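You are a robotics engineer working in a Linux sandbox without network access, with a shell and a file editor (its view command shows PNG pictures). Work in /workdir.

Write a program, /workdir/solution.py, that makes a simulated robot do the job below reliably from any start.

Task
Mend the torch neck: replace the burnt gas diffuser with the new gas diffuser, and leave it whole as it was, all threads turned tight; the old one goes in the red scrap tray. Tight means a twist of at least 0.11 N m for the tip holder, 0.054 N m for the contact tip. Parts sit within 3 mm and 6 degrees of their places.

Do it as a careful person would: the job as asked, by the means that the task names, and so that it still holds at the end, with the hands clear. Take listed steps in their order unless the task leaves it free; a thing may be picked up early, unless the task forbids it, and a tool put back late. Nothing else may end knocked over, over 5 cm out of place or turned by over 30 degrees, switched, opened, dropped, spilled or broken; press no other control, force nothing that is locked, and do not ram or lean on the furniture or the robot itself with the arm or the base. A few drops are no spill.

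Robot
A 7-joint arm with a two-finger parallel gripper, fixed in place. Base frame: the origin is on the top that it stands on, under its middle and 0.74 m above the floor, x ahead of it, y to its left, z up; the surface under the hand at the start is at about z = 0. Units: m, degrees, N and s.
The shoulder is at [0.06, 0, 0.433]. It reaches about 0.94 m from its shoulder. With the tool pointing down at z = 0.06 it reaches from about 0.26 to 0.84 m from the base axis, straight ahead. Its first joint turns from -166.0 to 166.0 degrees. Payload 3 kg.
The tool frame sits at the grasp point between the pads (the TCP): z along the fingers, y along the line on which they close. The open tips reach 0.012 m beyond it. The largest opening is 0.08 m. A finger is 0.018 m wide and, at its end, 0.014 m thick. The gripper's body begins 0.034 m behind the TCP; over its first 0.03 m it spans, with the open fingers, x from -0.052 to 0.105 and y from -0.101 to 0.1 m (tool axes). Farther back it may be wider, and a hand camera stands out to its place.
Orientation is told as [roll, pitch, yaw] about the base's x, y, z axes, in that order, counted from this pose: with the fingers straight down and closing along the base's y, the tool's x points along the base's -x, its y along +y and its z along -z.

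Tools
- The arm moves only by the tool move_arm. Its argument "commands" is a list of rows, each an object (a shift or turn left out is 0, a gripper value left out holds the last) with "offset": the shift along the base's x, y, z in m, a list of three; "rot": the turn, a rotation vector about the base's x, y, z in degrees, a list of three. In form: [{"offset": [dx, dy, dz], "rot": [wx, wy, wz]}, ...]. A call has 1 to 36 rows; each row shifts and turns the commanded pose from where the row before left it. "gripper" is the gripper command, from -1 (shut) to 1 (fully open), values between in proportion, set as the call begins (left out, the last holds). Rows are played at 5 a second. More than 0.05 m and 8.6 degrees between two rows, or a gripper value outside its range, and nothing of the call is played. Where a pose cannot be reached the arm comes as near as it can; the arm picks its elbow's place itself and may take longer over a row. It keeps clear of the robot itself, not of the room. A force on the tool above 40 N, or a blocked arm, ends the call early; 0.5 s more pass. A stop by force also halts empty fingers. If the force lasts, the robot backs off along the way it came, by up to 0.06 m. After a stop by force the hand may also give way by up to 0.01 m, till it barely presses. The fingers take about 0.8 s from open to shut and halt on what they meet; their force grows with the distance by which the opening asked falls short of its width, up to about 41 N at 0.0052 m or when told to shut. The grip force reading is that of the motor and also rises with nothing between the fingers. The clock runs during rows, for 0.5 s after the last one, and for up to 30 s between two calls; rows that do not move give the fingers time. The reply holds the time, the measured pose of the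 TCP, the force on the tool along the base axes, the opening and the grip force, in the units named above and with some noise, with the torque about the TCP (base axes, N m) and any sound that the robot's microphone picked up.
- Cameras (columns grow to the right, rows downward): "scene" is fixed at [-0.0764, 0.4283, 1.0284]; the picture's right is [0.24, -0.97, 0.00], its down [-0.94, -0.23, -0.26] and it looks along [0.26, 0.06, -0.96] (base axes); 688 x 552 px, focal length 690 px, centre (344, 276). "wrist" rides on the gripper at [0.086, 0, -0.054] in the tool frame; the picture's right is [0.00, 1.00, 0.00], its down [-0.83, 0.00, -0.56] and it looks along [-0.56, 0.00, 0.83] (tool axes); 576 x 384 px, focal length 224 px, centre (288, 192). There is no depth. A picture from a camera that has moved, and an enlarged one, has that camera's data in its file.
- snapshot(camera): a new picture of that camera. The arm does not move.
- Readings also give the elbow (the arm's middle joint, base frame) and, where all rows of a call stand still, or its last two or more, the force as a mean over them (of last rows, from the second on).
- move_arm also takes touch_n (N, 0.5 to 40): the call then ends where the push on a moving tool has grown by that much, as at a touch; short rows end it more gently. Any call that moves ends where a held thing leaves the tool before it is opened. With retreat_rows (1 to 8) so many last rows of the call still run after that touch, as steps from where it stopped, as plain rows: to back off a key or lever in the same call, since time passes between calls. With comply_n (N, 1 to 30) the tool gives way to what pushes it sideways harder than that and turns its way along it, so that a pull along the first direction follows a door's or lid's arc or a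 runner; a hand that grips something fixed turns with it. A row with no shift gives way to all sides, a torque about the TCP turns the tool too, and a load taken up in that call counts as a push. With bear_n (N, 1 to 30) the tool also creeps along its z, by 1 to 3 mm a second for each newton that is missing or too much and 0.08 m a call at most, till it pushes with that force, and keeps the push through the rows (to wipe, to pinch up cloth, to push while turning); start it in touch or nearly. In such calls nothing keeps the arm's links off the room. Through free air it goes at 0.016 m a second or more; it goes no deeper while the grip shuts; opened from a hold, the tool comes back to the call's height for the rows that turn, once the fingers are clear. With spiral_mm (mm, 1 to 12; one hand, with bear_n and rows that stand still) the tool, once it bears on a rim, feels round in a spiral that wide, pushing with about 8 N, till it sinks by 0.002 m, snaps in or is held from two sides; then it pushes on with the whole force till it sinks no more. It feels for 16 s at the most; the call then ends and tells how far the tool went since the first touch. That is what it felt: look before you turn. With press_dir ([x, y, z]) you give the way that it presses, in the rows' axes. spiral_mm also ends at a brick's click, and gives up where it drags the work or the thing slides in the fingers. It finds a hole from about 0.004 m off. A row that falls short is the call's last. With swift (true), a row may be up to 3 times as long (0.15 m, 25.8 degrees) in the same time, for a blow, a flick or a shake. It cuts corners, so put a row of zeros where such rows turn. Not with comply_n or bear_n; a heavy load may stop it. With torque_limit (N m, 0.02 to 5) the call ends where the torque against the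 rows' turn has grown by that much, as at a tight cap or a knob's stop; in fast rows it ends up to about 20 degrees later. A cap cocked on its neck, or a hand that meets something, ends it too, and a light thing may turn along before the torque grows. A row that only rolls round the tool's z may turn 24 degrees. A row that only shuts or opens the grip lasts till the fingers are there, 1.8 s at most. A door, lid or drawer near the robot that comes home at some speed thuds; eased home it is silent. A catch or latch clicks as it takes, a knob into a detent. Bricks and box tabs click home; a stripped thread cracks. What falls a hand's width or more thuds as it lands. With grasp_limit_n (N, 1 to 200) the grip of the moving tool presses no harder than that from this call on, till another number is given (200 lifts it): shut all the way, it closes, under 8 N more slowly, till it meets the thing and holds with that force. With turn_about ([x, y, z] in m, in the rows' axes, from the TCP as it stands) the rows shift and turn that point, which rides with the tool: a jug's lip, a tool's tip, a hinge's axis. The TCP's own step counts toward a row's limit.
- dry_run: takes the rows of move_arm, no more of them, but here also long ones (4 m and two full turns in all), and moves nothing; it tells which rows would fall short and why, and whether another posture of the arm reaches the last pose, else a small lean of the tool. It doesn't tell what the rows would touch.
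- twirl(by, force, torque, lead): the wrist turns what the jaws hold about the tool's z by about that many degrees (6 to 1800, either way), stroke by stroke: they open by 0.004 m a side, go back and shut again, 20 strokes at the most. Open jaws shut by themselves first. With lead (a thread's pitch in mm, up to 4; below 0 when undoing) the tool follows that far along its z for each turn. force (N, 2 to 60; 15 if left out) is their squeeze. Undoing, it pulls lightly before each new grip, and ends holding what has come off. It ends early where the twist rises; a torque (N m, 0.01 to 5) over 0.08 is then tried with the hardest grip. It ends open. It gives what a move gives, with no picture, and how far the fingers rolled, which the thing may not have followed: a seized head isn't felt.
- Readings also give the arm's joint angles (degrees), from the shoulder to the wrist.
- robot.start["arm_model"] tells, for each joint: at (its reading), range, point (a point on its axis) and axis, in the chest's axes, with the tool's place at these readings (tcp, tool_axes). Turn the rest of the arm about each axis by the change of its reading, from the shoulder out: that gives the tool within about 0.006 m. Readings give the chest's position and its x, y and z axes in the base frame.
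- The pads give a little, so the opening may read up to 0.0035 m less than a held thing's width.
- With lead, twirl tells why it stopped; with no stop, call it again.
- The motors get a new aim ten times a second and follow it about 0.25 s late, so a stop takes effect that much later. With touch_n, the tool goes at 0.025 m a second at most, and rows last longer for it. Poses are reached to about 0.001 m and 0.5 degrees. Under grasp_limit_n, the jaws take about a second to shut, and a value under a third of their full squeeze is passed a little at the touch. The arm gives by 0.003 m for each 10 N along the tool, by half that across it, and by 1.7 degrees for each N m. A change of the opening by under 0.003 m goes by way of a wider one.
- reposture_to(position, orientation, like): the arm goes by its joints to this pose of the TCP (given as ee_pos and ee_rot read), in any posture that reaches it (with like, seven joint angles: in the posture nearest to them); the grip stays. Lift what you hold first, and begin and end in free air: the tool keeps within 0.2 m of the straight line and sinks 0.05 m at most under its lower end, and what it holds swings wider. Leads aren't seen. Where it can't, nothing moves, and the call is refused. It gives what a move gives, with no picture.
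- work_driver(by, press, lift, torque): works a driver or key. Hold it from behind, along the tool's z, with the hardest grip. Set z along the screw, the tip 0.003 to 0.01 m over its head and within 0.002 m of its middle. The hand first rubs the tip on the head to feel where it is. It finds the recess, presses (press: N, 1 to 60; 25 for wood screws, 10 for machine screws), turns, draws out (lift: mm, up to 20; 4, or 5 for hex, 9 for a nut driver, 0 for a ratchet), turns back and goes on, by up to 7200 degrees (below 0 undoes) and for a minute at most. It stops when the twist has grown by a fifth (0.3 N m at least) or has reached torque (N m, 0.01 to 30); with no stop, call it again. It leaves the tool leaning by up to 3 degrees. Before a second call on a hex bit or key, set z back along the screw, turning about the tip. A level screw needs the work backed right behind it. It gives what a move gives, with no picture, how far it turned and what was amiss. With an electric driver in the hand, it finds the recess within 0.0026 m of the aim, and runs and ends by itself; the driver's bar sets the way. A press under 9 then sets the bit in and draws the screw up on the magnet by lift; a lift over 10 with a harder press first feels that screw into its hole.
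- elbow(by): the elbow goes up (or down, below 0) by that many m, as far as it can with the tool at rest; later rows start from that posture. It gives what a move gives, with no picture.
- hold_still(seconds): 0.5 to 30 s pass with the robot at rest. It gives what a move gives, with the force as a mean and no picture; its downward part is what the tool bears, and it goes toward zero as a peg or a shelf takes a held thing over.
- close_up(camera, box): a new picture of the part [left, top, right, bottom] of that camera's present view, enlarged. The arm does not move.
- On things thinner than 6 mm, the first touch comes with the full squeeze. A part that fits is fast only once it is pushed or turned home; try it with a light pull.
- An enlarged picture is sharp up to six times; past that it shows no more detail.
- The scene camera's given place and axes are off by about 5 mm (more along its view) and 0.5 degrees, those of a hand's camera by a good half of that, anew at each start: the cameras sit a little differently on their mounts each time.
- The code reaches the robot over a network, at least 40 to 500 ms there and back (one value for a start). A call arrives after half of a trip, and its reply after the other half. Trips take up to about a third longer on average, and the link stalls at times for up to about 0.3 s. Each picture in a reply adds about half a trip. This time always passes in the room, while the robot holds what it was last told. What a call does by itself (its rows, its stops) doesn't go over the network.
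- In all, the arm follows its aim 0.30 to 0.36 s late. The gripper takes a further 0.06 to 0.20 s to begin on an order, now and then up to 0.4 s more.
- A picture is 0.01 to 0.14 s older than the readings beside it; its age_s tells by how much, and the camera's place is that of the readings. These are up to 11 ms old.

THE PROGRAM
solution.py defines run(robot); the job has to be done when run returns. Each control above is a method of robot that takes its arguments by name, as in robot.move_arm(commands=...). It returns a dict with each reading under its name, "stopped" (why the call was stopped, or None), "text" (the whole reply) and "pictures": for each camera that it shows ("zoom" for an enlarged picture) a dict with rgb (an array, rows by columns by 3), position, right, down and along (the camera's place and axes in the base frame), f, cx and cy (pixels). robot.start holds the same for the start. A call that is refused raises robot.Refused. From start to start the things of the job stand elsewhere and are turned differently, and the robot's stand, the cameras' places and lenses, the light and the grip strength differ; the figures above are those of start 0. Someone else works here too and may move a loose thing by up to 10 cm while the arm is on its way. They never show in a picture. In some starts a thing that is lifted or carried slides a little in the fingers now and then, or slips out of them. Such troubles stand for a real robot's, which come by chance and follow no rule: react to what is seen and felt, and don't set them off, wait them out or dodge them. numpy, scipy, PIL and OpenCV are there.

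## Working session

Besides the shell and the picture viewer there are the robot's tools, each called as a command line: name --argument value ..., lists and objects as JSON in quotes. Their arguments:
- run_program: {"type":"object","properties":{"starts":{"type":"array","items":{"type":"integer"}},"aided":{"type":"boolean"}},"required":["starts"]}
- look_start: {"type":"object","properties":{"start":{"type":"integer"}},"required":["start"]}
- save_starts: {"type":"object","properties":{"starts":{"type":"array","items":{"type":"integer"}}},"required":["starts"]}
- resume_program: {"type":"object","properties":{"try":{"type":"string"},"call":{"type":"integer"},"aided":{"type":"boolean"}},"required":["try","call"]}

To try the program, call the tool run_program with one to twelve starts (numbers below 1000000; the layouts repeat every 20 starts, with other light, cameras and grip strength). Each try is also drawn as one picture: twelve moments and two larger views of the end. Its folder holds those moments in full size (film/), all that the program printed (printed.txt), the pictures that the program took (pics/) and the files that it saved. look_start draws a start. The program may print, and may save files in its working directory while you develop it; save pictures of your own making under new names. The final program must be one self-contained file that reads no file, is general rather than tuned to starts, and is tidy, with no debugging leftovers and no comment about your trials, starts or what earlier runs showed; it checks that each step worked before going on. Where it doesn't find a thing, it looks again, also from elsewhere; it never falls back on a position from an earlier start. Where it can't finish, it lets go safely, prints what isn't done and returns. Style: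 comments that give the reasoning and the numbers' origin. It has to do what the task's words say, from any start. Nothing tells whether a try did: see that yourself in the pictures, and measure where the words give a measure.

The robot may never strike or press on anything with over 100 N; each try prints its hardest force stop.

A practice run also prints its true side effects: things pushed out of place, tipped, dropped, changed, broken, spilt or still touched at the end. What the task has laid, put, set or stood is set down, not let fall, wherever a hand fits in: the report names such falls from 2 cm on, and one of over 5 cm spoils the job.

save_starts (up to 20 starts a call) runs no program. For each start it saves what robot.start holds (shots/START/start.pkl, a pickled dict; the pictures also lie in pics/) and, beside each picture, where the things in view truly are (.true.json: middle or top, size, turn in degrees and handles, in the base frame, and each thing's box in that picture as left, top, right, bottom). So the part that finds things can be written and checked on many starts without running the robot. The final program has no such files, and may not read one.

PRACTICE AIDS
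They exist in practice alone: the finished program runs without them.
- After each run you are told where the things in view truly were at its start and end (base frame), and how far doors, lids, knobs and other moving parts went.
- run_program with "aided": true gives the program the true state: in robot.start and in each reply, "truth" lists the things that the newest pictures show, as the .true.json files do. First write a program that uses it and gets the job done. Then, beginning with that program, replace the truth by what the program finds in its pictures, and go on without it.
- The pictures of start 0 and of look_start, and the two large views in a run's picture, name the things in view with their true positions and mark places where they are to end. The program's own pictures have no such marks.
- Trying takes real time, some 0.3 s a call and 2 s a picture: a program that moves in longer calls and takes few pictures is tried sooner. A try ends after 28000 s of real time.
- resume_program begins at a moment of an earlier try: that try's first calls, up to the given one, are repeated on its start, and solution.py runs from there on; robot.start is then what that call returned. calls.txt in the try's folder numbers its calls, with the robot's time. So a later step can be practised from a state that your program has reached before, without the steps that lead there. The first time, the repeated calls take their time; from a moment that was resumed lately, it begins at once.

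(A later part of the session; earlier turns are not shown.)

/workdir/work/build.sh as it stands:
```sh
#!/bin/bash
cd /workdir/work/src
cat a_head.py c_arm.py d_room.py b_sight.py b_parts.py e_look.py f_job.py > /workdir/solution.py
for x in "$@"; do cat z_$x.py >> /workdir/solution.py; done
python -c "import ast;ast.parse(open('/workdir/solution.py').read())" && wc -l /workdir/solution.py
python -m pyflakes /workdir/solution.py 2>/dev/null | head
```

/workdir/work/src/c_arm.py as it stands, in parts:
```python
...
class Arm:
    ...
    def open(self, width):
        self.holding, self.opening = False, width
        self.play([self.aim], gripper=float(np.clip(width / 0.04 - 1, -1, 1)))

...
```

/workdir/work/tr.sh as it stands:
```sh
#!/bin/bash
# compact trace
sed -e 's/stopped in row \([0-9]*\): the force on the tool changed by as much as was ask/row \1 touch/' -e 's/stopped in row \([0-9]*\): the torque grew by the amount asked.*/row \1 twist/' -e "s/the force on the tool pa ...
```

```bash
cd /workdir/work/src && cat f_job.py
```

```text
# ---------------------------------------------------------------- the job

# The holder's thread: 1.25 mm a turn, four turns deep. A stroke is whole sixths of a turn, to meet the flats again.
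PITCH, THREAD_DEPTH, STROKE = 0.00125, 0.005, 240.0
# Twice the six strokes that it takes.
MOST_STROKES = 12
# Room between jaw and part when open.
JAW_PLAY = 0.006
# The cost of a grip that is not upright; a palm that is 0.005 m from something costs as much.
AWKWARD = 20
# The contact tip's width, and the TCP's height over the holder's foot at which the pads meet only the tip.
TIP_WIDTH, TIP_GRIP = 0.0115, 0.042


def upright_lean(hold):
    """The tool's lean at which the held part is upright."""
    return float(np.degrees(np.arctan2(hold.axis[0], -hold.axis[2])))


class Mender(Workplace):
    """Handles the parts. While one is in the hand, it is held, and hold tells how."""

    holder_tight = False

    # ---- gripping and letting go

    def open_for(self, width):
        self.arm.open(width + 2 * JAW_PLAY)

    def grip(self, part):
        """Shuts the jaws on the part. The pads' give and the holder's corners make the width vary by 0.0025 m;
        a lying part may be caught where it is thinner."""
        arm = self.arm
        arm.shut()
        part.known = False
        if not (part.width - 0.003 if part.axis[2] > 0.5 else 0.007) < arm.width < part.width + 0.003:
            raise Trouble(f'the jaws did not get the {part.name}')
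        # The jaws centre and square the part between them; along them it stays where it was seen.
        keep = np.array([1, 0, 1])
        self.held, self.hold = part, Hold((part.foot - arm.p) @ arm.axes * keep, unit(part.axis @ arm.axes * keep))
        arm.holding = True

    def release(self):
        arm, part = self.arm, self.held
        part.rests(arm.p + arm.axes @ self.hold.foot, arm.axes @ self.hold.axis)
        self.held = self.hold = None
        self.open_for(part.width)

    def check_hold(self):
        """Looks at the held part. A slide of under 0.006 m is taken up by feeling for the touch; after a longer
        one, or a swing that the part would not right by itself, the way has to be planned anew."""
        arm, part, before = self.arm, self.held, self.hold
        picture = Picture(self.robot.snapshot(camera='wrist')['pictures']['wrist'], arm.axes @ self.camera_error)
        seen = part.fit_held(picture, arm.p, arm.axes, before)
        hold = Hold((seen.foot - arm.p) @ arm.axes * [1, 0, 1], seen.axis @ arm.axes)
        slide = abs(hold.foot @ hold.axis - before.foot @ before.axis)
        swing = abs(upright_lean(hold) - upright_lean(before))
        if seen.score > GOOD_MATCH and (slide > 0.006 or swing > part.steady + 3):
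            self.hold = hold
            raise Trouble(f'the {part.name} has slid in the fingers')

    def holding_pose(self, foot, yaw):
        """The downward pose that puts the held part's foot there."""
        pose = Pose(foot, yaw)
        return pose.moved(-pose.axes @ self.hold.foot)

    def held_foot(self):
        return self.arm.p + self.arm.axes @ self.hold.foot

    def crowding(self, part, pose, solids):
        """A cost for what hand and fingers lack of a comfortable clearance, in degrees of lean that it is worth;
        None if they would touch or the arm could not lift from there."""
        if overreach(pose) or overreach(pose.moved(LIFT * UP)):
            return None
        hand = hand_gap(pose, solids)
        fingers = min(finger_gap(pose, part.width + play, solids) for play in (0, 2 * JAW_PLAY))
        if hand < 0.003 or fingers < 0.0005:
            return None
        return 3000 * (max(0.012 - hand, 0) + 2 * max(0.005 - fingers, 0))

    # ---- taking parts from the bench

    def grasps(self, part, yaws, leans):
        """Options for gripping at these yaws and leans (pitch, roll), the fingertips 0.0015 m over the floor at
        the least. A lying part is best gripped with a lean towards its top end, so that the opposite lean stands
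        it up; failing that it is gripped anyhow, to be laid down in the open."""
        solids, options, standing = self.solids(part), [], part.axis[2] > 0.5
        point = part.foot + (part.grip if standing else part.lying_grip) * part.axis
        floor, fingers = self.floor(part.middle(part)), finger_points(part.width + 2 * JAW_PLAY)
        for yaw, (pitch, roll), aside in product(yaws, leans, (0, -0.003, 0.003) if standing else (0,)):
            pose = Pose(point + aside * heading(yaw), yaw, pitch, roll)
            pose = pose.at_height(max(point[2], floor + 0.0015 - (fingers @ pose.axes[2]).min()))
            cost = self.crowding(part, pose, solids)
            if cost is None:
                continue
            if standing:
                cost += AWKWARD * bool(pitch or roll) + abs(pitch) / 2 + abs(roll)
            else:
                lean = self.standing_lean(part, Hold((part.foot - pose.p) @ pose.axes, part.axis @ pose.axes))
                cost += 100 + abs(pitch) if lean is None else abs(lean) / 2
            options.append((cost + self.turning_cost(yaw) + 1000 * abs(aside), pose))
        return options

    def all_grasps(self, part):
        """A standing part may be gripped from all round, with a lean if it is far off or hemmed in. A short one
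        tips square to the jaws as they shut, so they may be rolled a little too."""
        if part.axis[2] < 0.5:
            yaws = yaws_like(bearing(part.axis), part.foot, 180)
            return self.grasps(part, yaws, [(pitch, 0) for pitch in range(-20, 46, 5)])
        leans = [(pitch, 0) for pitch in (0, 10, -10, 20, -20, 30, 40)]
        leans += [(0, roll) for roll in (10, -10, 15, -15) if part.short]
        return self.grasps(part, yaws_like(self.arm.aim.yaw, part.foot, 10), leans)

    def hindrance(self, part, grasps):
        """The tallest other part under the palm (0.1 m to each side), if that leaves only awkward grips or none."""
        others = [other for other in self.parts if other is not part and self.on_bench(other)
                  and np.linalg.norm((other.middle(other) - part.middle(part))[:2]) < 0.1 + other.radius]
        if all(cost > AWKWARD for cost, _ in grasps):
            return max(others, key=lambda other: other.middle(other)[2], default=None)
        return None

    def take_from_bench(self, part, grasps):
        """Looks at the part from just above, since it may have been moved meanwhile, and grips it if it is there."""
        arm, foot, axis = self.arm, part.foot, part.axis
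        back = VIEW_GAP + max(part.height - part.grip, 0) * axis[2]
        self.open_for(part.width)
        pose = self.approach(grasps, lambda pose: pose.backed(back))
        self.look_closely(part)
        if part.short and part.axis @ axis < 0:
            # Ring and diffuser look the same from both ends.
            part.foot, part.axis = part.foot + part.height * part.axis, -part.axis
        if not part.known or part.axis @ axis < 0.9 or np.linalg.norm(part.foot - foot) > 0.015:
            raise Trouble(f'the {part.name} is not where it was')
        turn = 0.0 if axis[2] > 0.5 else wrap(bearing(part.axis) - bearing(axis))
        poses = cheapest(self.grasps(part, [pose.yaw + turn], [(pose.pitch, pose.roll)]))
        if not poses:
            raise Trouble(f'the {part.name} needs another grip')
        arm.go(poses[0].backed(back - 0.01))
        if arm.go(poses[0], step=0.004, rest=1, touch_n=5) and np.linalg.norm(arm.p - poses[0].p) > 0.003:
            raise Trouble(f'the fingers met something beside the {part.name}')
        self.grip(part)
        arm.shift(LIFT, step=0.02)

    # ---- setting parts down

    def standing_lean(self, part, hold):
        """The lean nearest to upright at which hand and camera clear the bench, if the part then stays up."""
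        for tilt in range(0, part.steady + 1, 5):
            pitch = upright_lean(hold) - tilt * np.sign(upright_lean(hold))
            heights = Pose(None, 0.0, pitch).axes[2]
            if (HAND @ heights).min() - (part.points(hold) @ heights).min() > 0.005 and abs(pitch) < 80:
                return pitch
        return None

    def settings(self, place, pitches, cost):
        """Options for setting the held part down with its middle over that place; the first pitch is the best."""
        part, solids, options = self.held, self.solids(), []
        lowest = np.vstack([self.load, finger_points(part.width)])
        for yaw, pitch in product(yaws_like(self.arm.aim.yaw, place, 20), pitches):
            pose = Pose(self.under(place), yaw, pitch)
            pose = pose.moved(-at_height(pose.axes @ part.middle(self.hold), (lowest @ pose.axes[2]).min()))
            crowding = self.crowding(part, pose.moved(0.001 * UP), solids)
            if crowding is not None:
                options.append((cost + crowding + self.turning_cost(yaw) + abs(pitch - pitches[0]) / 2, pose))
        return options

    def lower(self, pose):
        """Feels down at 0.01 m/s, which overshoots a touch by about 10 N, lets go, and looks at the part."""
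        arm, part = self.arm, self.held
        touched = arm.go(pose.moved(-0.012 * UP), step=0.002, touch_n=3)
        if not touched or arm.p[2] - pose.p[2] > 0.012:
            raise Trouble(f'the {part.name} did not touch down where it should')
        self.release()
        arm.go(arm.aim.at_height(part.points(part)[:, 2].max() + VIEW_GAP), step=0.02, rest=1)
        self.look_closely(part)

    def parking_places(self):
        """Bare bench near the torch and in easy reach, best first: 0.05 m from everything for the fingers, 0.12 m
        from anything tall for the palm, and 0.15 m from wherever the palm has to come down later."""
        places = patch(self.torch, 0.4, 0.02)
        places = np.column_stack([places, np.zeros(len(places))])
        around = places[:, None] + np.array([0.05 * heading(angle) for angle in range(0, 360, 45)])
        bare = np.max([picture.at(picture.colours['bench'], around) for picture, _ in self.overviews], axis=0)
        span = np.linalg.norm((places - SHOULDER)[:, :2], axis=1)
        places = places[(bare.min(axis=1) > 0.5) & (span > 0.36) & (span < 0.66)]
        solids = self.solids() + PEDESTAL
        room = [solid.distance(places + 0.003 * UP) - 0.05 for solid in solids]
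        room += [solid.distance(places + 0.05 * UP) - 0.12 for solid in solids if solid.top > 0.04]
        room += [np.linalg.norm(places[:, :2] - other[:2], axis=1) - 0.15
                 for other in [self.places[TRAY]] + [part.foot for part in self.parts if part.known]]
        cost = np.linalg.norm(places - self.torch, axis=1) - 5 * np.minimum(np.min(room, axis=0), 0)
        return places[np.argsort(cost)]

    def park(self):
        """Stands the held part on the bench; if the grip does not allow that, lays it down, top end to the robot."""
        pitch, options = self.standing_lean(self.held, self.hold), []
        for rank, place in enumerate(self.parking_places()[:60:12]):
            if pitch is not None:
                options += self.settings(place, [pitch], 3 * rank)
            else:
                lying = upright_lean(self.hold) - 90 * np.sign(upright_lean(self.hold))
                options += [(cost + 30 * (pose.axes @ self.hold.axis) @ unit(place), pose)
                            for cost, pose in self.settings(place, [lying], 3 * rank)]
        pose = self.approach(options, lambda pose: pose.moved(LIFT * UP))
        self.check_hold()
        self.lower(pose)

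    def find_tray(self):
        """Looks for the tray from where the hand is, and else from above; under the hand, half of it is hidden."""
        last = self.places[TRAY]
        for picture, _ in chain([(self.snap(), None)], self.overviews_round(at_height(last, 0.0))):
            pose, score = TRAY.find([picture], last, 0.2)
            if score > 0.2:
                return pose
        raise Failure('the scrap tray is not to be seen')

    def tray_settings(self):
        """Options for setting the held part down in the tray: in its middle, or off it or leaning if that is far."""
        tray, options = self.places[TRAY], []
        lean = upright_lean(self.hold) if abs(upright_lean(self.hold)) < 45 else self.arm.aim.pitch
        for offset in box((0, -0.03, 0.03), (0, -0.015, 0.015), (0,)):
            options += self.settings(placed(offset, tray, tray[2]), lean + np.array([0, 12, -12, 24]),
                                     200 * np.linalg.norm(offset))
        return options

    def scrap(self):
        """Sets the held part down in the tray, after a look from 0.11 m at where the tray is now."""
        self.approach(self.tray_settings(), lambda pose: pose.moved(0.11 * UP))
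        self.places[TRAY] = self.find_tray()
        self.lower(self.approach(self.tray_settings(), lambda pose: pose.moved(LIFT * UP)))

    # ---- work on the torch

    def clear_height(self):
        """The height of what is on the torch."""
        return max([STEM_TOP] + [part.foot[2] + part.height for part in self.parts if self.on_torch(part)])

    def first_yaw(self, yaw):
        """The lowest yaw over the torch that is whole sixths of a turn from this one."""
        return yaws_like(yaw, self.torch, 60)[0]

    def regrip(self, yaw):
        """Opens, rolls to that yaw and grips the holder again."""
        arm, holder = self.arm, self.holder
        self.release()
        holder.rests(at_height(self.torch, holder.foot[2]))
        pose = Pose(holder.foot + holder.grip * UP, arm.aim.yaw)
        arm.play([pose] + line(pose, pose._replace(yaw=yaw), turn=24))
        self.grip(holder)

    def screw(self, degrees, pace, press=0.0, **options):
        """Turns the holder about the torch's axis by pace degrees a row, following its thread; tells whether a
        twist stopped it. After a jolt, the next stroke carries on."""
        arm, foot = self.arm, at_height(self.torch, self.held_foot()[2] - press)
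        turns = np.linspace(0, degrees, int(np.ceil(abs(degrees) / pace)) + 1)
        poses = [self.holding_pose(foot + turn / 360 * PITCH * UP, arm.aim.yaw + turn) for turn in turns]
        try:
            return arm.play(poses, **options)
        except Jolt:
            return False

    def unscrew(self):
        """Undoes stroke by stroke, until the holder follows a lift of 0.003 m (about 10 N while it is still fast)."""
        arm = self.arm
        first = self.first_yaw(arm.aim.yaw)
        for _ in range(MOST_STROKES):
            self.screw(first + STROKE - arm.aim.yaw, 24)
            height = self.held_foot()[2]
            if height > self.holder.seat + THREAD_DEPTH - 0.001:
                arm.shift(0.003, rest=1)
                if self.held_foot()[2] - height > 0.0018:
                    return
                arm.shift(-0.003)
            self.regrip(first)
        raise Trouble('the tip holder does not come off')

    def take_from_torch(self, part):
        arm = self.arm
        # The holder has two flats square to a yaw of 30 degrees from the torch's plate.
        yaws = [self.first_yaw(self.places[TORCH][2] + 30)] if part is self.holder else \
            yaws_like(arm.aim.yaw, self.torch, 30)
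        self.open_for(part.width)
        pose = self.approach([(self.turning_cost(yaw), Pose(part.foot + part.grip * UP, yaw)) for yaw in yaws],
                             lambda pose: pose.at_height(self.clear_height() + FINGER_REACH + CLEARANCE))
        if arm.go(pose, step=0.005, rest=1, touch_n=8):
            part.known = False
            raise Trouble(f'the fingers met something over the {part.name}')
        self.grip(part)
        if part is self.holder:
            self.unscrew()
        arm.give_way()
        # Slowly at first: the nozzle's push fit lets go at about 10 N.
        arm.shift(0.012, step=0.002)
        arm.shift(self.clear_height() + LIFT - self.held_foot()[2], step=0.01)

    def thread_on(self, depth, yaws, push=0):
        """Lowers the held part over the stem until its foot is at that height; a push fit gets its push. Where the
        part meets a rim on the way, it feels round for the opening. The lowest rim is 0.006 m over the seat, so a
        part that goes no deeper and is under 0.0045 m short has only slid in the fingers."""
        arm, part, clear = self.arm, self.held, self.clear_height() + LIFT
        pose = self.approach([(self.turning_cost(yaw), self.holding_pose(at_height(self.torch, depth), yaw))
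                              for yaw in yaws], lambda pose: pose.moved((clear - depth) * UP))
        self.check_hold()
        for _ in range(4):
            if not arm.go(arm.aim.at_height(pose.p[2] - 0.01), step=0.002, touch_n=6):
                break
            if push and arm.p[2] - pose.p[2] < 0.012:
                arm.go(arm.aim.at_height(pose.p[2] - 0.01), step=0.001, touch_n=push)
            short = arm.p[2] - pose.p[2]
            if short < 0.0025 or 'snap' in arm.reply['text']:
                return
            arm.play([arm.aim] * 5, bear_n=8, spiral_mm=4)
            if np.linalg.norm((arm.p - pose.p)[:2]) > 0.005:
                break
            if arm.p[2] - pose.p[2] > short - 0.001:
                if short < 0.0045:
                    return
                break
        arm.go(arm.aim.at_height(pose.p[2] + clear - depth), step=0.004)
        raise Trouble(f'the {part.name} does not go on')

    def leave_on_torch(self):
        part = self.held
        self.release()
        self.arm.go(self.arm.aim.at_height(self.clear_height() + FINGER_REACH + CLEARANCE), step=0.01)
        self.look_at_torch(part)

    def slip_on(self):
        """Puts the held part on its seat; the nozzle snaps home at about 10 N."""
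        self.thread_on(self.held.seat, yaws_like(self.arm.aim.yaw, self.torch, 30), 16 * (self.held is self.nozzle))
        self.leave_on_torch()

    def screw_on(self):
        """Runs the holder in until it seats, and tightens it beyond the 0.11 N m asked for: the torque's noise is
        0.02 N m, and the pads slip at about 0.25 N m."""
        self.holder_tight = False
        highest = bearing(self.torch - SHOULDER) + YAW_RANGE[1]
        self.thread_on(self.holder.seat + THREAD_DEPTH, highest - np.array([10, 35, 60]))
        start = self.arm.aim.yaw
        for stroke in range(MOST_STROKES):
            # The thread takes under a press, and the seat is six strokes in. A stop comes 0.3 s late: slow down for it.
            if stroke < 5:
                self.screw(-STROKE, 24, press=0.0015 * (stroke == 0))
            elif self.screw(-STROKE, 8, torque_limit=0.06):
                break
            self.regrip(start)
        else:
            raise Trouble('the tip holder does not seat')
        for limit in (0.13, 0.18):
            self.regrip(self.first_yaw(self.arm.aim.yaw) + 120)
            self.holder_tight |= self.screw(-50, 2, torque_limit=limit)
        self.leave_on_torch()

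    def tighten_tip(self):
        """Turns the contact tip on until it holds against twice the 0.054 N m asked for; tells whether it did."""
        arm = self.arm
        self.open_for(TIP_WIDTH)
        point = at_height(self.torch, self.holder.seat + TIP_GRIP)
        pose = self.approach([(abs(turn - 90), Pose(point, bearing(self.torch) + turn)) for turn in (90, 45, 0)],
                             lambda pose: pose.moved(0.04 * UP))
        arm.go(pose, step=0.005, rest=1, touch_n=8)
        arm.shut()
        if abs(arm.width - TIP_WIDTH) > 0.0025:
            raise Trouble('the jaws did not get the contact tip')
        tight = arm.go(pose._replace(yaw=pose.yaw - 70), turn=2, torque_limit=0.11)
        self.open_for(TIP_WIDTH)
        arm.shift(0.04, step=0.01)
        return tight

    # ---- the whole

    def off_torch(self, part):
        return not self.on_torch(part)

    def in_tray(self, part):
        return self.covers(TRAY, part.middle(part))

    def on_bench(self, part):
        return part.known and not self.on_torch(part) and not self.in_tray(part)

    def seated(self, part):
        """The pictures tell a height on the torch to 0.002 m; what is not home is 0.005 m or more too high."""
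        return self.on_torch(part) and abs(part.foot[2] - part.seat) < 0.003

    def screwed_tight(self, part):
        return self.seated(part) and self.holder_tight

    def bring(self, part, put, arrived):
        """One round of taking a part from wherever it is and putting it; tells whether it was seen to have arrived."""
        if self.held:
            self.park()
        for other in (part, self.nozzle, self.holder, self.ring, self.new):
            if not other.known:
                self.search(other)
        if arrived(part):
            return True
        if self.on_torch(part):
            self.take_from_torch(part)
        else:
            grasps = self.all_grasps(part)
            other = self.hindrance(part, grasps)
            self.take_from_bench(other or part, self.all_grasps(other) if other else grasps)
        # What is only in the way is parked, and so is a part for the torch that was not gripped upright.
        if self.held is part and (put == self.scrap or abs(upright_lean(self.hold)) < 3):
            put()
        else:
            self.park()
        return False

    def get_clear(self):
        """Backs off after a trouble, with the part unless it has left the fingers or is on the torch's stem."""
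        arm, part = self.arm, self.held
        on_stem = part and self.over_torch(self.held_foot()) and self.held_foot()[2] < self.clear_height()
        if part and (on_stem or not arm.holding):
            self.release()
            part.known = False
            # A fallen part rolls for a while.
            self.robot.hold_still(seconds=3)
        elif not part:
            arm.open(arm.opening)
        if arm.p[2] < 0.25:
            arm.go(within_reach(arm.aim.moved(LIFT * UP) if self.held else arm.aim.backed(0.06)), step=0.01)

    def persist(self, step):
        """Repeats a step until it tells that it is done, getting clear after each trouble."""
        troubled = False
        for _ in range(15):
            try:
                if troubled:
                    self.get_clear()
                troubled = False
                if step():
                    return
            except (Trouble, self.robot.Refused) as trouble:
                print(f'Trying again: {trouble}.')
                troubled = True
        raise Failure('it went wrong time and again')

    def withdraw(self):
        """Sets down what is still in the hand and takes the hand up, clear of everything."""
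        if self.held:
            self.park()
        self.rise()
        return True

    def steps(self):
        def bringing(part, put, arrived):
            return partial(self.bring, part, put, arrived)

        return [('survey the bench', self.survey),
                ('find the new diffuser', partial(self.search, self.new)),
                ('take the nozzle off', bringing(self.nozzle, self.park, self.off_torch)),
                ('unscrew the tip holder', bringing(self.holder, self.park, self.off_torch)),
                ('take the spatter ring off', bringing(self.ring, self.park, self.off_torch)),
                ('scrap the burnt diffuser', bringing(self.burnt, self.scrap, self.in_tray)),
                ('put the new diffuser on', bringing(self.new, self.slip_on, self.seated)),
                ('put the spatter ring on', bringing(self.ring, self.slip_on, self.seated)),
                ('screw the tip holder tight', bringing(self.holder, self.screw_on, self.screwed_tight)),
                ('tighten the contact tip', self.tighten_tip),
                ('push the nozzle on', bringing(self.nozzle, self.slip_on, self.seated))]

    def mend(self):
        """Does the steps in their order, and gives the names of those that are not done."""
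        undone, steps = [], self.steps()
        for number, (name, step) in enumerate(steps):
            try:
                self.persist(step)
            except Failure as failure:
                print(f'Cannot {name}: {failure}.')
                # The torch can be mended without the burnt diffuser, once that is off; every other step is needed.
                if 'scrap' not in name or self.on_torch(self.burnt):
                    return undone + [name for name, _ in steps[number:]]
                undone.append(name)
        return undone


def run(robot):
    mender = Mender(robot)
    undone = mender.mend()
    try:
        mender.persist(mender.withdraw)
    except Failure:
        undone.append('take the hand clear')
    print(f'Not done: {"; ".join(undone)}.' if undone else 'The torch is mended and the burnt diffuser is scrapped.')
```

```bash
cd /workdir && cat work/src/z_dev.py work/src/z_drops.py work/lib.py work/data.py work/t_search.py work/mont.py work/sub.py
```

```text
import json, functools, time
np.set_printoptions(precision=4,suppress=True,linewidth=200)
LOG=[]; NAMES={'nozzle':'gas nozzle','tip holder':'tip holder','spatter ring':'spatter ring','burnt diffuser':'burnt gas diffuser','new diffuser':'new gas diffuser'}
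HALF={'nozzle':.0485,'tip holder':.013,'spatter ring':.0045,'burnt diffuser':.008,'new diffuser':.008}
OUT=open('trace.txt','w'); DROPS=[]
def say(*a): print(*a,file=OUT,flush=True)
class Spy:
    def __init__(s,r): s._r=r; s.start=r.start; s.Refused=r.Refused; s.T={}; s.last=r.start; s.job=None; s.tag=''; s.n=0; s.inhand=None; s.carried={}; s.note(r.start)
    def note(s,r):
        j=s.job
        for t in r.get('truth',[]):
            o=s.T.get(t['name']); k='centre' if 'centre' in t else 'top'
            if o and k in o and np.linalg.norm(np.subtract(o[k],t[k]))>.008 and np.linalg.norm(np.subtract(t[k],s.last['ee_pos']))>.06 and not (j and j.held and t['name'] in (NAMES[j.held.name],'contact tip')): say('   MOVED',t['name'],o[k],t[k],t.get('tilt'),s.last['time_s'])
            s.T[t['name']]=t
        if j and j.held and NAMES[j.held.name] in [t['name'] for t in r.get('truth',[])] and 'ee_pos' in r:
            t=s.T[NAMES[j.held.name]]; A=Rotation.from_euler('xyz',r['ee_rot'],degrees=True).as_matrix()@TOOL_DOWN
            d=((np.array(t['centre'])-r['ee_pos'])@A-j.hold.foot-j.hold.axis*HALF[j.held.name])*1000
            if (s.inhand is None and np.abs(d).max()>1.8) or (s.inhand is not None and np.abs(d-s.inhand).max()>1.8): say('     inhand' if s.inhand is None else '   SLID',j.held.name,d.round(1),'tilt',t['tilt'],'w',r['grip_width'],r['time_s']); s.inhand=d
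            if s.inhand is None: s.inhand=d
        elif not (j and j.held): s.inhand=None
    def drop(s,k):
        j=s.job; rows=k['commands']
        if not (j.held and len(k)==1 and np.linalg.norm(np.sum([r['offset'] for r in rows],axis=0)[:2])>.06): return None
        key=(j.held.name,s.tag.split(':')[0]); plan=[d for d in DROPS if d[:2]==key]
        if not plan: return None
        DROPS.remove(plan[0]); w=np.cumsum([np.linalg.norm(r['offset'][:2]) for r in rows]); i=int(np.argmax(w>=w[-1]*plan[0][2]))
        if i: s._r.move_arm(commands=rows[:i])
        s._r.move_arm(commands=rows[i:i+3],gripper=float((j.held.width+.012)/.04-1))
        r=dict(s._r.move_arm(commands=[{}],gripper=-1.0)); r['stopped']='the held thing left the tool'; say('   FORCED DROP',key,r['ee_pos'])
        return r
    def __getattr__(s,n):
        def f(**k):
            s.n+=1
            try: r=(s.drop(k) if n=='move_arm' and DROPS else None) or getattr(s._r,n)(**k)
            except s.Refused as e: say('  REFUSED',n,e); raise
            if 'ee_pos' in r: s.last=r
            s.note(r)
            if r['stopped'] or 'out of reach' in r['text'] or 'heard' in r or 'fall short' in r['text'] or 'spiral_mm' in k:
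                say('    !',s.n,n,{a:b for a,b in k.items() if a not in('commands','like')},r.get('time_s'),r.get('ee_pos'),r.get('ee_rot'),'F',r.get('force'),'Tz',r.get('ft_torque',[0]*3)[2],'w',r.get('grip_width'),(r['stopped'] or '')[:70],r.get('heard',''),[l[:230] for l in r['text'].split('\n') if 'short' in l or 'spiral' in l])
            if r.get('pictures'):
                j=s.job
                LOG.append(dict(tag=s.tag,kind=n,p=s.last['ee_pos'],rot=s.last['ee_rot'],w=s.last['grip_width'],err=j.camera_error.tolist(),places={f.colour:p.tolist() for f,p in j.places.items()},hold=j.hold and [x.tolist() for x in j.hold],parts={p.name:[p.foot.tolist(),p.axis.tolist()] for p in j.parts if p.known},truth=list(s.T.values()))); json.dump(LOG,open('log.json','w'))
            return r
        return f
def traced(cls,name,after=None,quiet=False):
    inner=getattr(cls,name)
    @functools.wraps(inner)
    def f(self,*a,**k):
        spy=self.robot; part=a[0] if a and isinstance(a[0],Part) else self.held; old=spy.tag
        spy.tag=name+(':'+part.name if part else '')
        if not quiet: say(f"[{spy.n} t={spy.last['time_s']} pic{len(LOG)}]",spy.tag)
        try: r=inner(self,*a,**k)
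        except (Trouble,Failure) as e: say('   TROUBLE in',name,e,SC); SC.clear(); raise
        finally: spy.tag=old
        if after: after(self,part,r)
        return r
    setattr(cls,name,f)
def seen(self,part,r):
    t=self.robot.T.get(NAMES[part.name])
    e=None if not part.known or t is None else ((part.foot+part.axis*HALF[part.name]-t['centre'])*1000).round(1)
    say('     seen',part.name,r,part.foot,'' if part.axis[2]>.99 else part.axis,'err',e,' '.join(SC),'' if t is None or (r and t['tilt']<3) else (t['centre'],t['tilt'])); SC.clear()
def laid(self,part,r):
    T=self.robot.T; SC.clear()
    say('     camera',self.camera_error*1000,self.places[TORCH],sorted(f.colour for f in self.places),T.get('gas nozzle',{}).get('centre'))
SC=[]
_fit=Part.fit_resting
def fit_(self,p,m,reach,floor,lying=False):
    r=_fit(self,p,m,reach,floor,lying); SC.append(('tw' if reach==.005 else 'L' if lying else 'S')+f'{r.score*100:.0f}'); return r
Part.fit_resting=fit_
_dbt=Workplace.doubts
def dbt_(self,part,p,seen):
    r=_dbt(self,part,p,seen); SC.append(f'b{part.brightness(p,seen):.0f}'+'?'*int(r)); return r
Workplace.doubts=dbt_
_held=Part.fit_held
def held_(self,p,tcp,A,hold):
    r=_held(self,p,tcp,A,hold); h=Hold((r.foot-tcp)@A,r.axis@A)
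    say(f'     hold {r.score:.2f} slide {1000*(hold.foot@hold.axis-h.foot@h.axis):.1f} swing {upright_lean(h)-upright_lean(hold):.0f}'); return r
Part.fit_held=held_
_match=Part.match
def match_(self,p,f,a,blur):
    r=_match(self,p,f,a,blur)
    if blur==2.0 and len(f)>100: SC.append(f'{r.max():.2f}')
    return r
Part.match=match_
for n in 'find_torch take_from_bench park scrap take_from_torch unscrew thread_on screw_on tighten_tip'.split(): traced(Mender,n)
traced(Mender,'check_hold',quiet=True); traced(Mender,'search',seen); traced(Mender,'look_closely',seen,True); traced(Mender,'look_at_torch',seen,True); traced(Mender,'calibrate',laid)
_grip=Mender.grip
def grip_(self,part):
    if part is not self.holder or part.foot[2]<.07: say('     grip',self.arm.reply['ee_pos'],self.arm.reply['ee_rot'])
    try: _grip(self,part)
    except Trouble: say('     width',self.arm.width); raise
Mender.grip=grip_
_init=Mender.__init__
def init_(self,robot): _init(self,robot); robot.job=self
Mender.__init__=init_
_run=run
def run(robot):
    if 'plan_drops' in globals(): DROPS.extend(plan_drops(robot))
    _run(Spy(robot))


def plan_drops(robot):
    P={0:[.3072,.3082],1:[.2758,.3528],2:[.4763,.0849],3:[.0582,.5182],4:[.4325,.22],5:[.1014,.4023],6:[.0394,.5178],7:[.3983,.2508],8:[-.2262,.3423],9:[.4283,-.2212],10:[.1897,.5065],11:[.1504,.4386],12:[.3416,.3428],13:[.3488,.4159],14:[.0892,.5258],15:[.3444,.2504],16:[.4313,.1018],17:[.2648,.3657],18:[.4796,.0733],19:[.3958,.1589]}
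    n=min(P,key=lambda k:np.linalg.norm(np.subtract(P[k],robot.start['ee_pos'][:2])))
    N,H,R,B,W='nozzle','tip holder','spatter ring','burnt diffuser','new diffuser'
    plans=[[(N,'park',.5),(W,'thread_on',.4)],[(H,'park',.4),(R,'thread_on',.5)],[(R,'park',.3),(N,'thread_on',.6)],[(B,'scrap',.5),(H,'thread_on',.6)],
           [(N,'park',.25),(B,'scrap',.2)],[(W,'thread_on',.7),(H,'park',.7)]]
    say('layout',n,plans[n%6]); return list(plans[n%6])
import sys; sys.path.insert(0,'/workdir/work')
from data import *
import os
exec(''.join(open('/workdir/work/src/'+f).read() for f in ('a_head.py','c_arm.py','d_room.py','b_sight.py','b_parts.py') if os.path.exists('/workdir/work/src/'+f)))
def axes_of(rot): return Rotation.from_euler('xyz',rot,degrees=True).as_matrix()@TOOL_DOWN
def hulls(e):
    A=axes_of(e['rot']); p=np.array(e['p']); F=finger_points(e['w']); 
    H=[F[F[:,1]>0],F[F[:,1]<0],box((-.05,.02),(-.1,.1),(-.04,-.045))]
    pad=box(*[(-.002,.002)]*3)
    return [(h[:,None]+pad).reshape(-1,3)@A.T+p for h in H]
def pic(f,e=None,off=np.zeros(3)):
    c=load(f)
    if e is None or f.endswith('scene.png'): return Picture(c)
    return Picture(c,axes_of(e['rot'])@off,hulls(e))
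def rgb(p): return np.clip(np.exp(p.log)-6,0,255).astype(np.uint8)[:,:,::-1].copy()
def dots(im,p,P,col=(0,255,255)):
    for u,v in p.pixels(P).reshape(-1,2):
        if abs(u)<3000 and abs(v)<3000: cv2.circle(im,(int(round(u)),int(round(v))),1,col,-1)
def sheet(ims,cols,sc=1,out='/workdir/work/a.png'):
    h=max(i.shape[0] for i in ims); w=max(i.shape[1] for i in ims)
    M=np.zeros((h*((len(ims)+cols-1)//cols),w*cols,3),np.uint8)
    for k,i in enumerate(ims): M[k//cols*h:k//cols*h+i.shape[0],k%cols*w:k%cols*w+i.shape[1]]=i
    cv2.imwrite(out,cv2.resize(M,None,fx=sc,fy=sc,interpolation=cv2.INTER_AREA))
def draw(im,p,part,foot,axis,col=(0,255,255)):
    m,s=part.outline(np.array([foot],float),np.array([axis],float),p.eye)
    for a,b in zip(p.pixels(m[0]-s[0]*.25),p.pixels(m[0]+s[0]*.25)):
        if np.linalg.norm(a-b)>0: cv2.line(im,tuple((a*8).round().astype(int)),tuple((b*8).round().astype(int)),col,1,cv2.LINE_AA,3)
def ppm(p,P): return p.focal/np.linalg.norm(P-p.eye)
def stand(p,part,guess,reach,step=.002):
    k=ppm(p,guess); z=guess[2]
    return climb(lambda q,share: part.match(p,np.column_stack([q,0*q[:,0]+z]),UP,k*max(.0012*share,.00025)),patch(guess,reach,step),np.array([step,step]))
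NOZ,HOLD,RING,OLD,NEW=torch_parts()
def floor_of(t):
    T=at_height(t['gas nozzle']['centre'],0) if 'tip holder' not in t else at_height(t['contact tip']['centre'],0); u=t['contact tip' if 'contact tip' in t else 'gas nozzle']['yaw']+180
    def floor(q):
        l=(np.column_stack([q,0*q[:,0]])-T)@spin(u)
        return np.where((abs(l[:,0]+.237)<.145)&(abs(l[:,1])<.035),.014,np.where((abs(l[:,0]-.0485)<.089)&(abs(l[:,1])<.044),.006,0.))
    return floor,T
import json,glob,numpy as np,sys,pickle
sys.path.insert(0,'/workdir/work')
from geo import load
def shots(pattern,tag=None,kind=None,cam=None):
    """yields (file, log entry, truth dict)"""
    for r in sorted(glob.glob('/workdir/runs/'+pattern)):
        try: L=json.load(open(r+'/log.json'))
        except Exception: continue
        P=[p for p in sorted(glob.glob(r+'/pics/*.png'),key=lambda p:int(p.split('/')[-1].split('_')[0])) if not p.split('/')[-1].startswith('000_')]
        for f,e in zip(P,L):
            if (tag is None or e['tag']==tag) and (cam is None or f.endswith(cam+'.png')):
                yield f,e,{t['name']:t for t in e['truth']}
import sys; sys.path.insert(0,'/workdir/work')
from lib import *
import time
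exec(open('/workdir/work/src/e_look.py').read()+open('/workdir/work/src/f_job.py').read())
class FR:
    def __init__(s,n): s.start=pickle.load(open(f'/workdir/shots/{n}/start.pkl','rb'))
def job(n,e):
    J=Mender(FR(n)); J.places={f:np.array(e['places'][f.colour]) for f in (TORCH,TRAY,RACK,LEAFLET) if f.colour in e['places']}
    for p in J.parts[:4]: p.rests(at_height(J.torch,p.seat))
    return J
if __name__=='__main__':
  for n in (1,2,3,4,5,6,9,10,11,12,14):
    for f,e,t in shots(f'025_start{n}','search:new diffuser',cam='wrist'):
        J=job(n,e); p=pic(f,e,np.array(e['err'])); c=np.array(t['new gas diffuser']['centre']); t0=time.time()
        L=list(J.likely_places(J.new,p,J.torch,.5))
        print(n,c,[round(1000*np.linalg.norm((q-c)[:2])) for q in L],round(time.time()-t0,1))
        J.new.rests(c-.008*UP); t0=time.time(); G=sorted(J.all_grasps(J.new),key=lambda o:o[0]); print('    ',len(G),[(round(c),round(g.yaw),g.pitch,g.roll) for c,g in G[:5]],round(time.time()-t0,1))
        break
import sys
from PIL import Image
out=sys.argv[1]; cols=int(sys.argv[2]); sc=float(sys.argv[3]); fs=sys.argv[4:]
ims=[Image.open(f).convert('RGB') for f in fs]
ims=[i.resize((int(i.width*sc),int(i.height*sc)),Image.LANCZOS) for i in ims]
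w=max(i.width for i in ims);h=max(i.height for i in ims)
M=Image.new('RGB',(w*cols,h*((len(ims)+cols-1)//cols)))
for k,i in enumerate(ims): M.paste(i,((k%cols)*w,(k//cols)*h))
M.save(out)
def sub(p,*pairs):
    p='/workdir/work/src/'+p; s=open(p).read()
    for a,b in pairs:
        assert s.count(a)==1,(p,a,s.count(a))
        s=s.replace(a,b)
    open(p,'w').write(s)
```

```bash
cd /workdir && work/build.sh && nproc && free -g
```

```text
1473 /workdir/solution.py
2
               total        used        free      shared  buff/cache   available
Mem:               3           0           3           0           0           3
Swap:              0           0           0
```

```bash
cd /workdir && for s in 2 3; do echo "=== $s"; work/tr.sh runs/030_start$s | grep -v "^    ! .*\(twist\|dry_run\)" | awk 'NR<75' | cut -c1-200; done
```

```text
=== 2
layout 2 [('spatter ring', 'park', 0.3), ('nozzle', 'thread_on', 0.6)]
[0 t=0.0 pic0] find_torch
[12 t=17.4 pic4] calibrate
     camera [ 0.131   0.0693 -2.1445] [  0.5492   0.1892 180.574 ] ['red', 'tan', 'teal', 'white'] [0.55, 0.19, 0.133]
[24 t=47.0 pic10] search:new diffuser
     seen new diffuser True [0.8152 0.1831 0.014 ]  err [-1.8 -3.9  0. ] S24 L55 tw48 b261? S24 L62 tw54 b261? S26 L52 tw58 b260?? S71 tw50 b261 L44 
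[31 t=52.6 pic15] take_from_torch:nozzle
     grip [0.5504, 0.1895, 0.1527] [-0.3, 0.0, 149.7]
    ! 39 {} 74.7 [0.55, 0.1903, 0.1645] [-0.3, 0.0, 149.7] F [0.6, -0.7, -1.2] Tz 0.02 w 0.0266  pop []
   SLID nozzle [ 1.4 -0.8 82. ] tilt 2 w 0.0 77.4
    ! 40 {} 77.4 [0.5477, 0.19, 0.2452] [-0.4, 0.1, 149.8] F [0.8, -0.2, -0.4] Tz -0.01 w 0.0 stopped in row 10: the held thing left the tool; the commanded pose is  []
   TROUBLE in take_from_torch it slipped out of the fingers []
[43 t=84.8 pic15] search:nozzle
     seen nozzle True [0.5492 0.1892 0.0972]  err [ 0.2 -1.8  2.7] 0.60 
     seen nozzle True [0.5492 0.1892 0.0972]  err [ 0.2 -1.8  2.7]  
[47 t=86.6 pic17] take_from_torch:nozzle
     grip [0.5495, 0.189, 0.1686] [0.2, 0.1, 149.7]
     inhand nozzle [-1.4 -0.2  2.7] tilt 2 w 0.0265 98.5
[56 t=104.1 pic17] park:nozzle
     hold 0.58 slide 3.0 swing -0
    ! 60 {'touch_n': 3} 115.2 [0.5502, 0.0287, 0.0747] [0.2, 0.1, 149.7] F [-0.1, 0.8, -1.7] Tz 0.0 w 0.0265 row 25 touch  []
     seen nozzle True [0.5492 0.029  0.    ]  err [-0.8 -1.  -0.5] S67 tw25 b94 L16 
[64 t=118.4 pic20] take_from_torch:tip holder
[70 t=136.6 pic20] unscrew:tip holder
   SLID tip holder [-54.3 109.6 184.8] tilt 95 w 0.0 222.8
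    ! 109 {} 222.8 [0.5495, 0.1872, 0.2081] [-0.2, 0.1, -149.5] F [-0.3, 0.1, -0.3] Tz 0.02 w 0.0 stopped in row 4: the held thing left the tool; the commanded pose is  thud []
   TROUBLE in take_from_torch it slipped out of the fingers []
[112 t=230.1 pic20] search:tip holder
   MOVED contact tip [0.55, 0.19, 0.161] [0.56, 0.09, 0.007] 95 231.9
     seen tip holder False [0.5512 0.1883 0.1813]  err None 0.25 0.26 ([0.56, 0.067, 0.009], 95)
     seen tip holder True [0.558  0.0525 0.0086] [-0.0166  0.9999  0.    ] err [-2.2 -1.5 -0.4] S40 L47 tw66 b253? S33 L60 tw53 b122 S29 L47 tw57 b260? S36 L41 S34 L46 tw65 b259? S41 L43 S36 L64 tw53 
[149 t=280.2 pic49] take_from_torch:spatter ring
     grip [0.549, 0.188, 0.1299] [-0.1, 0.0, -29.9]
[158 t=324.5 pic49] park:spatter ring
   FORCED DROP ('spatter ring', 'park') [0.6534, 0.1084, 0.1986]
   SLID spatter ring [ 95.1  15.6 175.5] tilt 0 w 0.0 330.6
    ! 160 {} 330.6 [0.6534, 0.1084, 0.1986] [-0.2, -0.1, -30.2] F [0.9, -0.1, -0.1] Tz -0.01 w 0.0 the held thing left the tool  []
   TROUBLE in park it slipped out of the fingers []
[163 t=337.8 pic49] search:spatter ring
     seen spatter ring True [0.5783 0.1696 0.006 ]  err [-0.7  0.6 -2.5] S70 tw67 b160 L35 
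[167 t=340.9 pic51] take_from_torch:burnt diffuser
     grip [0.5504, 0.1889, 0.1112] [0.0, 0.2, -29.8]
[176 t=360.2 pic51] scrap:burnt diffuser
    ! 182 {'touch_n': 3} 385.7 [0.3739, 0.2884, 0.0164] [0.1, 0.0, -29.9] F [1.3, 0.2, 0.4] Tz 0.04 w 0.0181 row 24 touch  []
     seen burnt diffuser True [0.3717 0.2884 0.004 ]  err [-1.3 -0.6  0. ] S72 tw51 b63 L54 tw49 b61 
[186 t=389.4 pic54] take_from_bench:new diffuser
     seen new diffuser True [0.8159 0.1859 0.014 ]  err [-1.1 -1.1  0. ] S72 tw49 b224 L41 
     grip [0.8116, 0.187, 0.0286] [0.0, -10.0, 0.4]
[196 t=412.5 pic56] park:new diffuser
     hold 0.51 slide 0.0 swing 0
    ! 200 {'touch_n': 3} 422.6 [0.7039, 0.0892, 0.0144] [0.0, -10.0, 0.4] F [0.8, -0.2, 0.2] Tz -0.02 w 0.018 row 25 touch  []
     seen new diffuser True [0.7085 0.0883 0.    ]  err [-0.5 -0.7  0. ] S75 tw49 b258 L45 
[204 t=425.5 pic59] take_from_bench:new diffuser
     seen new diffuser True [0.7086 0.0883 0.    ]  err [-0.4 -0.7  0. ] S77 tw50 b260 L51 tw48 b214 
     grip [0.7077, 0.0896, 0.013] [0.2, -0.1, 0.4]
[214 t=453.3 pic61] thread_on:new diffuser
     hold 0.44 slide -0.4 swing 0
    ! 219 {'touch_n': 6} 468.6 [0.5478, 0.1896, 0.1128] [0.2, -0.1, 0.4] F [-0.2, 0.9, 0.3] Tz -0.01 w 0.018 row 7 touche  []
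     seen new diffuser True [0.5492 0.1892 0.1002]  err [-0.8 -0.8  0.2] 0.61 
[225 t=474.2 pic64] take_from_bench:tip holder
   TROUBLE in take_from_bench the hand cannot get there []
[228 t=492.0 pic64] take_from_bench:tip holder
   TROUBLE in take_from_bench the hand cannot get there []
[231 t=508.9 pic64] take_from_bench:tip holder
   TROUBLE in take_from_bench the hand cannot get there []
[233 t=525.0 pic64] take_from_bench:tip holder
   TROUBLE in take_from_bench the hand cannot get there []
[235 t=543.3 pic64] take_from_bench:tip holder
   TROUBLE in take_from_bench the hand cannot get there []
[237 t=559.6 pic64] take_from_bench:tip holder
   TROUBLE in take_from_bench the hand cannot get there []
[239 t=576.5 pic64] take_from_bench:tip holder
   TROUBLE in take_from_bench the hand cannot get there []
[241 t=591.4 pic64] take_from_bench:tip holder
=== 3
layout 3 [('burnt diffuser', 'scrap', 0.5), ('tip holder', 'thread_on', 0.6)]
[0 t=0.0 pic0] find_torch
[12 t=17.2 pic4] calibrate
     camera [-0.9922 -1.2804  0.8437] [ 0.1893  0.4497 90.4185] ['red', 'tan', 'teal', 'white'] [0.19, 0.45, 0.133]
[24 t=45.4 pic10] search:new diffuser
     seen new diffuser True [0.2572 0.3558 0.    ]  err [-2.8 -1.2  0. ] S77 tw51 b261 L42 
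[28 t=53.1 pic12] take_from_torch:nozzle
     grip [0.19, 0.4485, 0.1534] [0.2, 0.2, -164.7]
    ! 36 {} 69.4 [0.1898, 0.4496, 0.1657] [0.0, 0.2, -164.8] F [0.0, -0.8, -1.7] Tz 0.01 w 0.0262  pop []
[37 t=72.8 pic12] park:nozzle
     hold 0.80 slide 2.5 swing 1
    ! 41 {'touch_n': 3} 84.1 [0.0299, 0.4489, 0.071] [0.0, 0.2, -164.7] F [1.3, -0.5, -2.2] Tz 0.0 w 0.0262 row 24 touch  []
     seen nozzle True [0.0293 0.4491 0.    ]  err [-0.7  0.1 -0.5] S75 tw27 b96 L28 
[45 t=87.3 pic15] take_from_torch:tip holder
[51 t=103.9 pic15] unscrew:tip holder
[90 t=183.4 pic15] park:tip holder
     hold 0.67 slide 4.8 swing 2
     inhand tip holder [1.3 0.1 4.4] tilt 0 w 0.0149 194.3
    ! 94 {'touch_n': 3} 194.3 [0.3499, 0.4884, 0.0314] [0.1, 0.0, -119.9] F [1.1, -0.9, 0.6] Tz -0.01 w 0.0149 row 23 touch  []
     seen tip holder True [0.35   0.4888 0.    ]  err [-1.  -1.2  0. ] S70 tw33 b83 L30 
[98 t=197.3 pic18] take_from_torch:spatter ring
     grip [0.1894, 0.4497, 0.129] [-0.1, -0.2, -119.9]
[107 t=215.5 pic18] park:spatter ring
     hold 0.61 slide 0.4 swing -0
    ! 111 {'touch_n': 3} 227.0 [0.0284, 0.6102, 0.0127] [-0.1, -0.2, -119.9] F [0.1, -0.3, -0.2] Tz -0.03 w 0.018 row 26 touch  []
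     seen spatter ring True [0.0283 0.6107 0.    ]  err [-0.7  0.7 -0.5] S65 tw38 b169 L48 tw46 b174 S65 tw38 b171 L47 tw47 b163 S66 tw39 b171 L47 tw47 b183 
[117 t=229.7 pic23] take_from_torch:burnt diffuser
     grip [0.1906, 0.4488, 0.1144] [-0.1, -0.2, -119.9]
[126 t=255.3 pic23] scrap:burnt diffuser
   FORCED DROP ('burnt diffuser', 'scrap') [0.2512, 0.6773, 0.1867]
    ! 128 {} 267.1 [0.2512, 0.6773, 0.1867] [-0.1, -0.3, -119.8] F [0.0, 0.2, -0.3] Tz -0.04 w 0.0 the held thing left the tool  []
   TROUBLE in scrap it slipped out of the fingers []
[131 t=274.0 pic23] search:burnt diffuser
   MOVED burnt gas diffuser [0.19, 0.45, 0.108] [0.221, 0.566, 0.016] 0 276.7
     seen burnt diffuser True [0.22   0.5637 0.006 ]  err [-1.  -2.3 -2. ] S66 tw49 b70 L41 
[135 t=276.7 pic25] take_from_bench:burnt diffuser
   TROUBLE in take_from_bench the hand cannot get there []
[137 t=291.4 pic25] take_from_bench:burnt diffuser
   TROUBLE in take_from_bench the hand cannot get there []
[139 t=304.4 pic25] take_from_bench:burnt diffuser
   TROUBLE in take_from_bench the hand cannot get there []
[141 t=317.7 pic25] take_from_bench:burnt diffuser
   TROUBLE in take_from_bench the hand cannot get there []
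[143 t=330.7 pic25] take_from_bench:burnt diffuser
   TROUBLE in take_from_bench the hand cannot get there []
[145 t=344.4 pic25] take_from_bench:burnt diffuser
   TROUBLE in take_from_bench the hand cannot get there []
[147 t=357.3 pic25] take_from_bench:burnt diffuser
   TROUBLE in take_from_bench the hand cannot get there []
[149 t=370.8 pic25] take_from_bench:burnt diffuser
   TROUBLE in take_from_bench the hand cannot get there []
[151 t=384.6 pic25] take_from_bench:burnt diffuser
   TROUBLE in take_from_bench the hand cannot get there []
[153 t=399.1 pic25] take_from_bench:burnt diffuser
   TROUBLE in take_from_bench the hand cannot get there []
[155 t=411.9 pic25] take_from_bench:burnt diffuser
   TROUBLE in take_from_bench the hand cannot get there []
[157 t=425.3 pic25] take_from_bench:burnt diffuser
   TROUBLE in take_from_bench the hand cannot get there []
[159 t=440.3 pic25] take_from_bench:burnt diffuser
   TROUBLE in take_from_bench the hand cannot get there []
[161 t=455.0 pic25] take_from_bench:burnt diffuser
   TROUBLE in take_from_bench the hand cannot get there []
[162 t=470.9 pic25] take_from_bench:new diffuser
     seen new diffuser True [0.2588 0.3567 0.    ]  err [-1.2 -0.3  0. ] S79 tw57 b213 L48 tw51 b200 
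     grip [0.257, 0.3579, 0.0152] [0.0, 0.1, 170.0]
[172 t=501.9 pic27] thread_on:new diffuser
     hold 0.75 slide 0.4 swing 0
    ! 177 {'touch_n': 6} 516.4 [0.1861, 0.4506, 0.115] [0.0, 0.1, 170.0] F [0.4, 0.1, 0.2] Tz 0.04 w 0.0179 row 8 touche  []
     seen new diffuser True [0.1893 0.4497 0.1018]  err [ 0.3 -0.3  1.8] 0.67 
[183 t=520.7 pic30] take_from_bench:spatter ring
   MOVED spatter ring [0.029, 0.61, 0.005] [-0.015, 0.654, 0.005] 0 537.1
     seen spatter ring False [0.0283 0.6107 0.    ]  err None S3 L6 S17 L9 ([-0.018, 0.656, 0.005], 0)
   TROUBLE in take_from_bench the spatter ring is not where it was []
```

```bash
cd /workdir && ls runs/030_start2 runs/030_start2/film; for s in 2 3 4 5 6 7 14 17; do ls runs/030_start$s/film/* | tail -1; done
```

```text
runs/030_start2:
calls.txt
film
film.png
log.json
pics
printed.txt
solution.py
trace.txt

runs/030_start2/film:
00_0s.png
01_17s.png
02_64s.png
03_89s.png
04_115s.png
05_163s.png
06_206s.png
07_294s.png
08_367s.png
09_467s.png
10_667s.png
11_709s.png
runs/030_start2/film/11_709s.png
runs/030_start3/film/11_963s.png
runs/030_start4/film/11_763s.png
runs/030_start5/film/11_602s.png
runs/030_start6/film/11_614s.png
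runs/030_start7/film/11_795s.png
runs/030_start14/film/11_749s.png
runs/030_start17/film/11_578s.png
```

```bash
cd /workdir && python work/mont.py work/a.png 3 0.8 $(for s in 2 3 4 5 6 7 14 17 16; do ls runs/030_start$s/film/* | tail -1; done) && python -c "
from PIL import Image; print(Image.open('/workdir/work/a.png').size)"
```

```text
(1536, 960)
```

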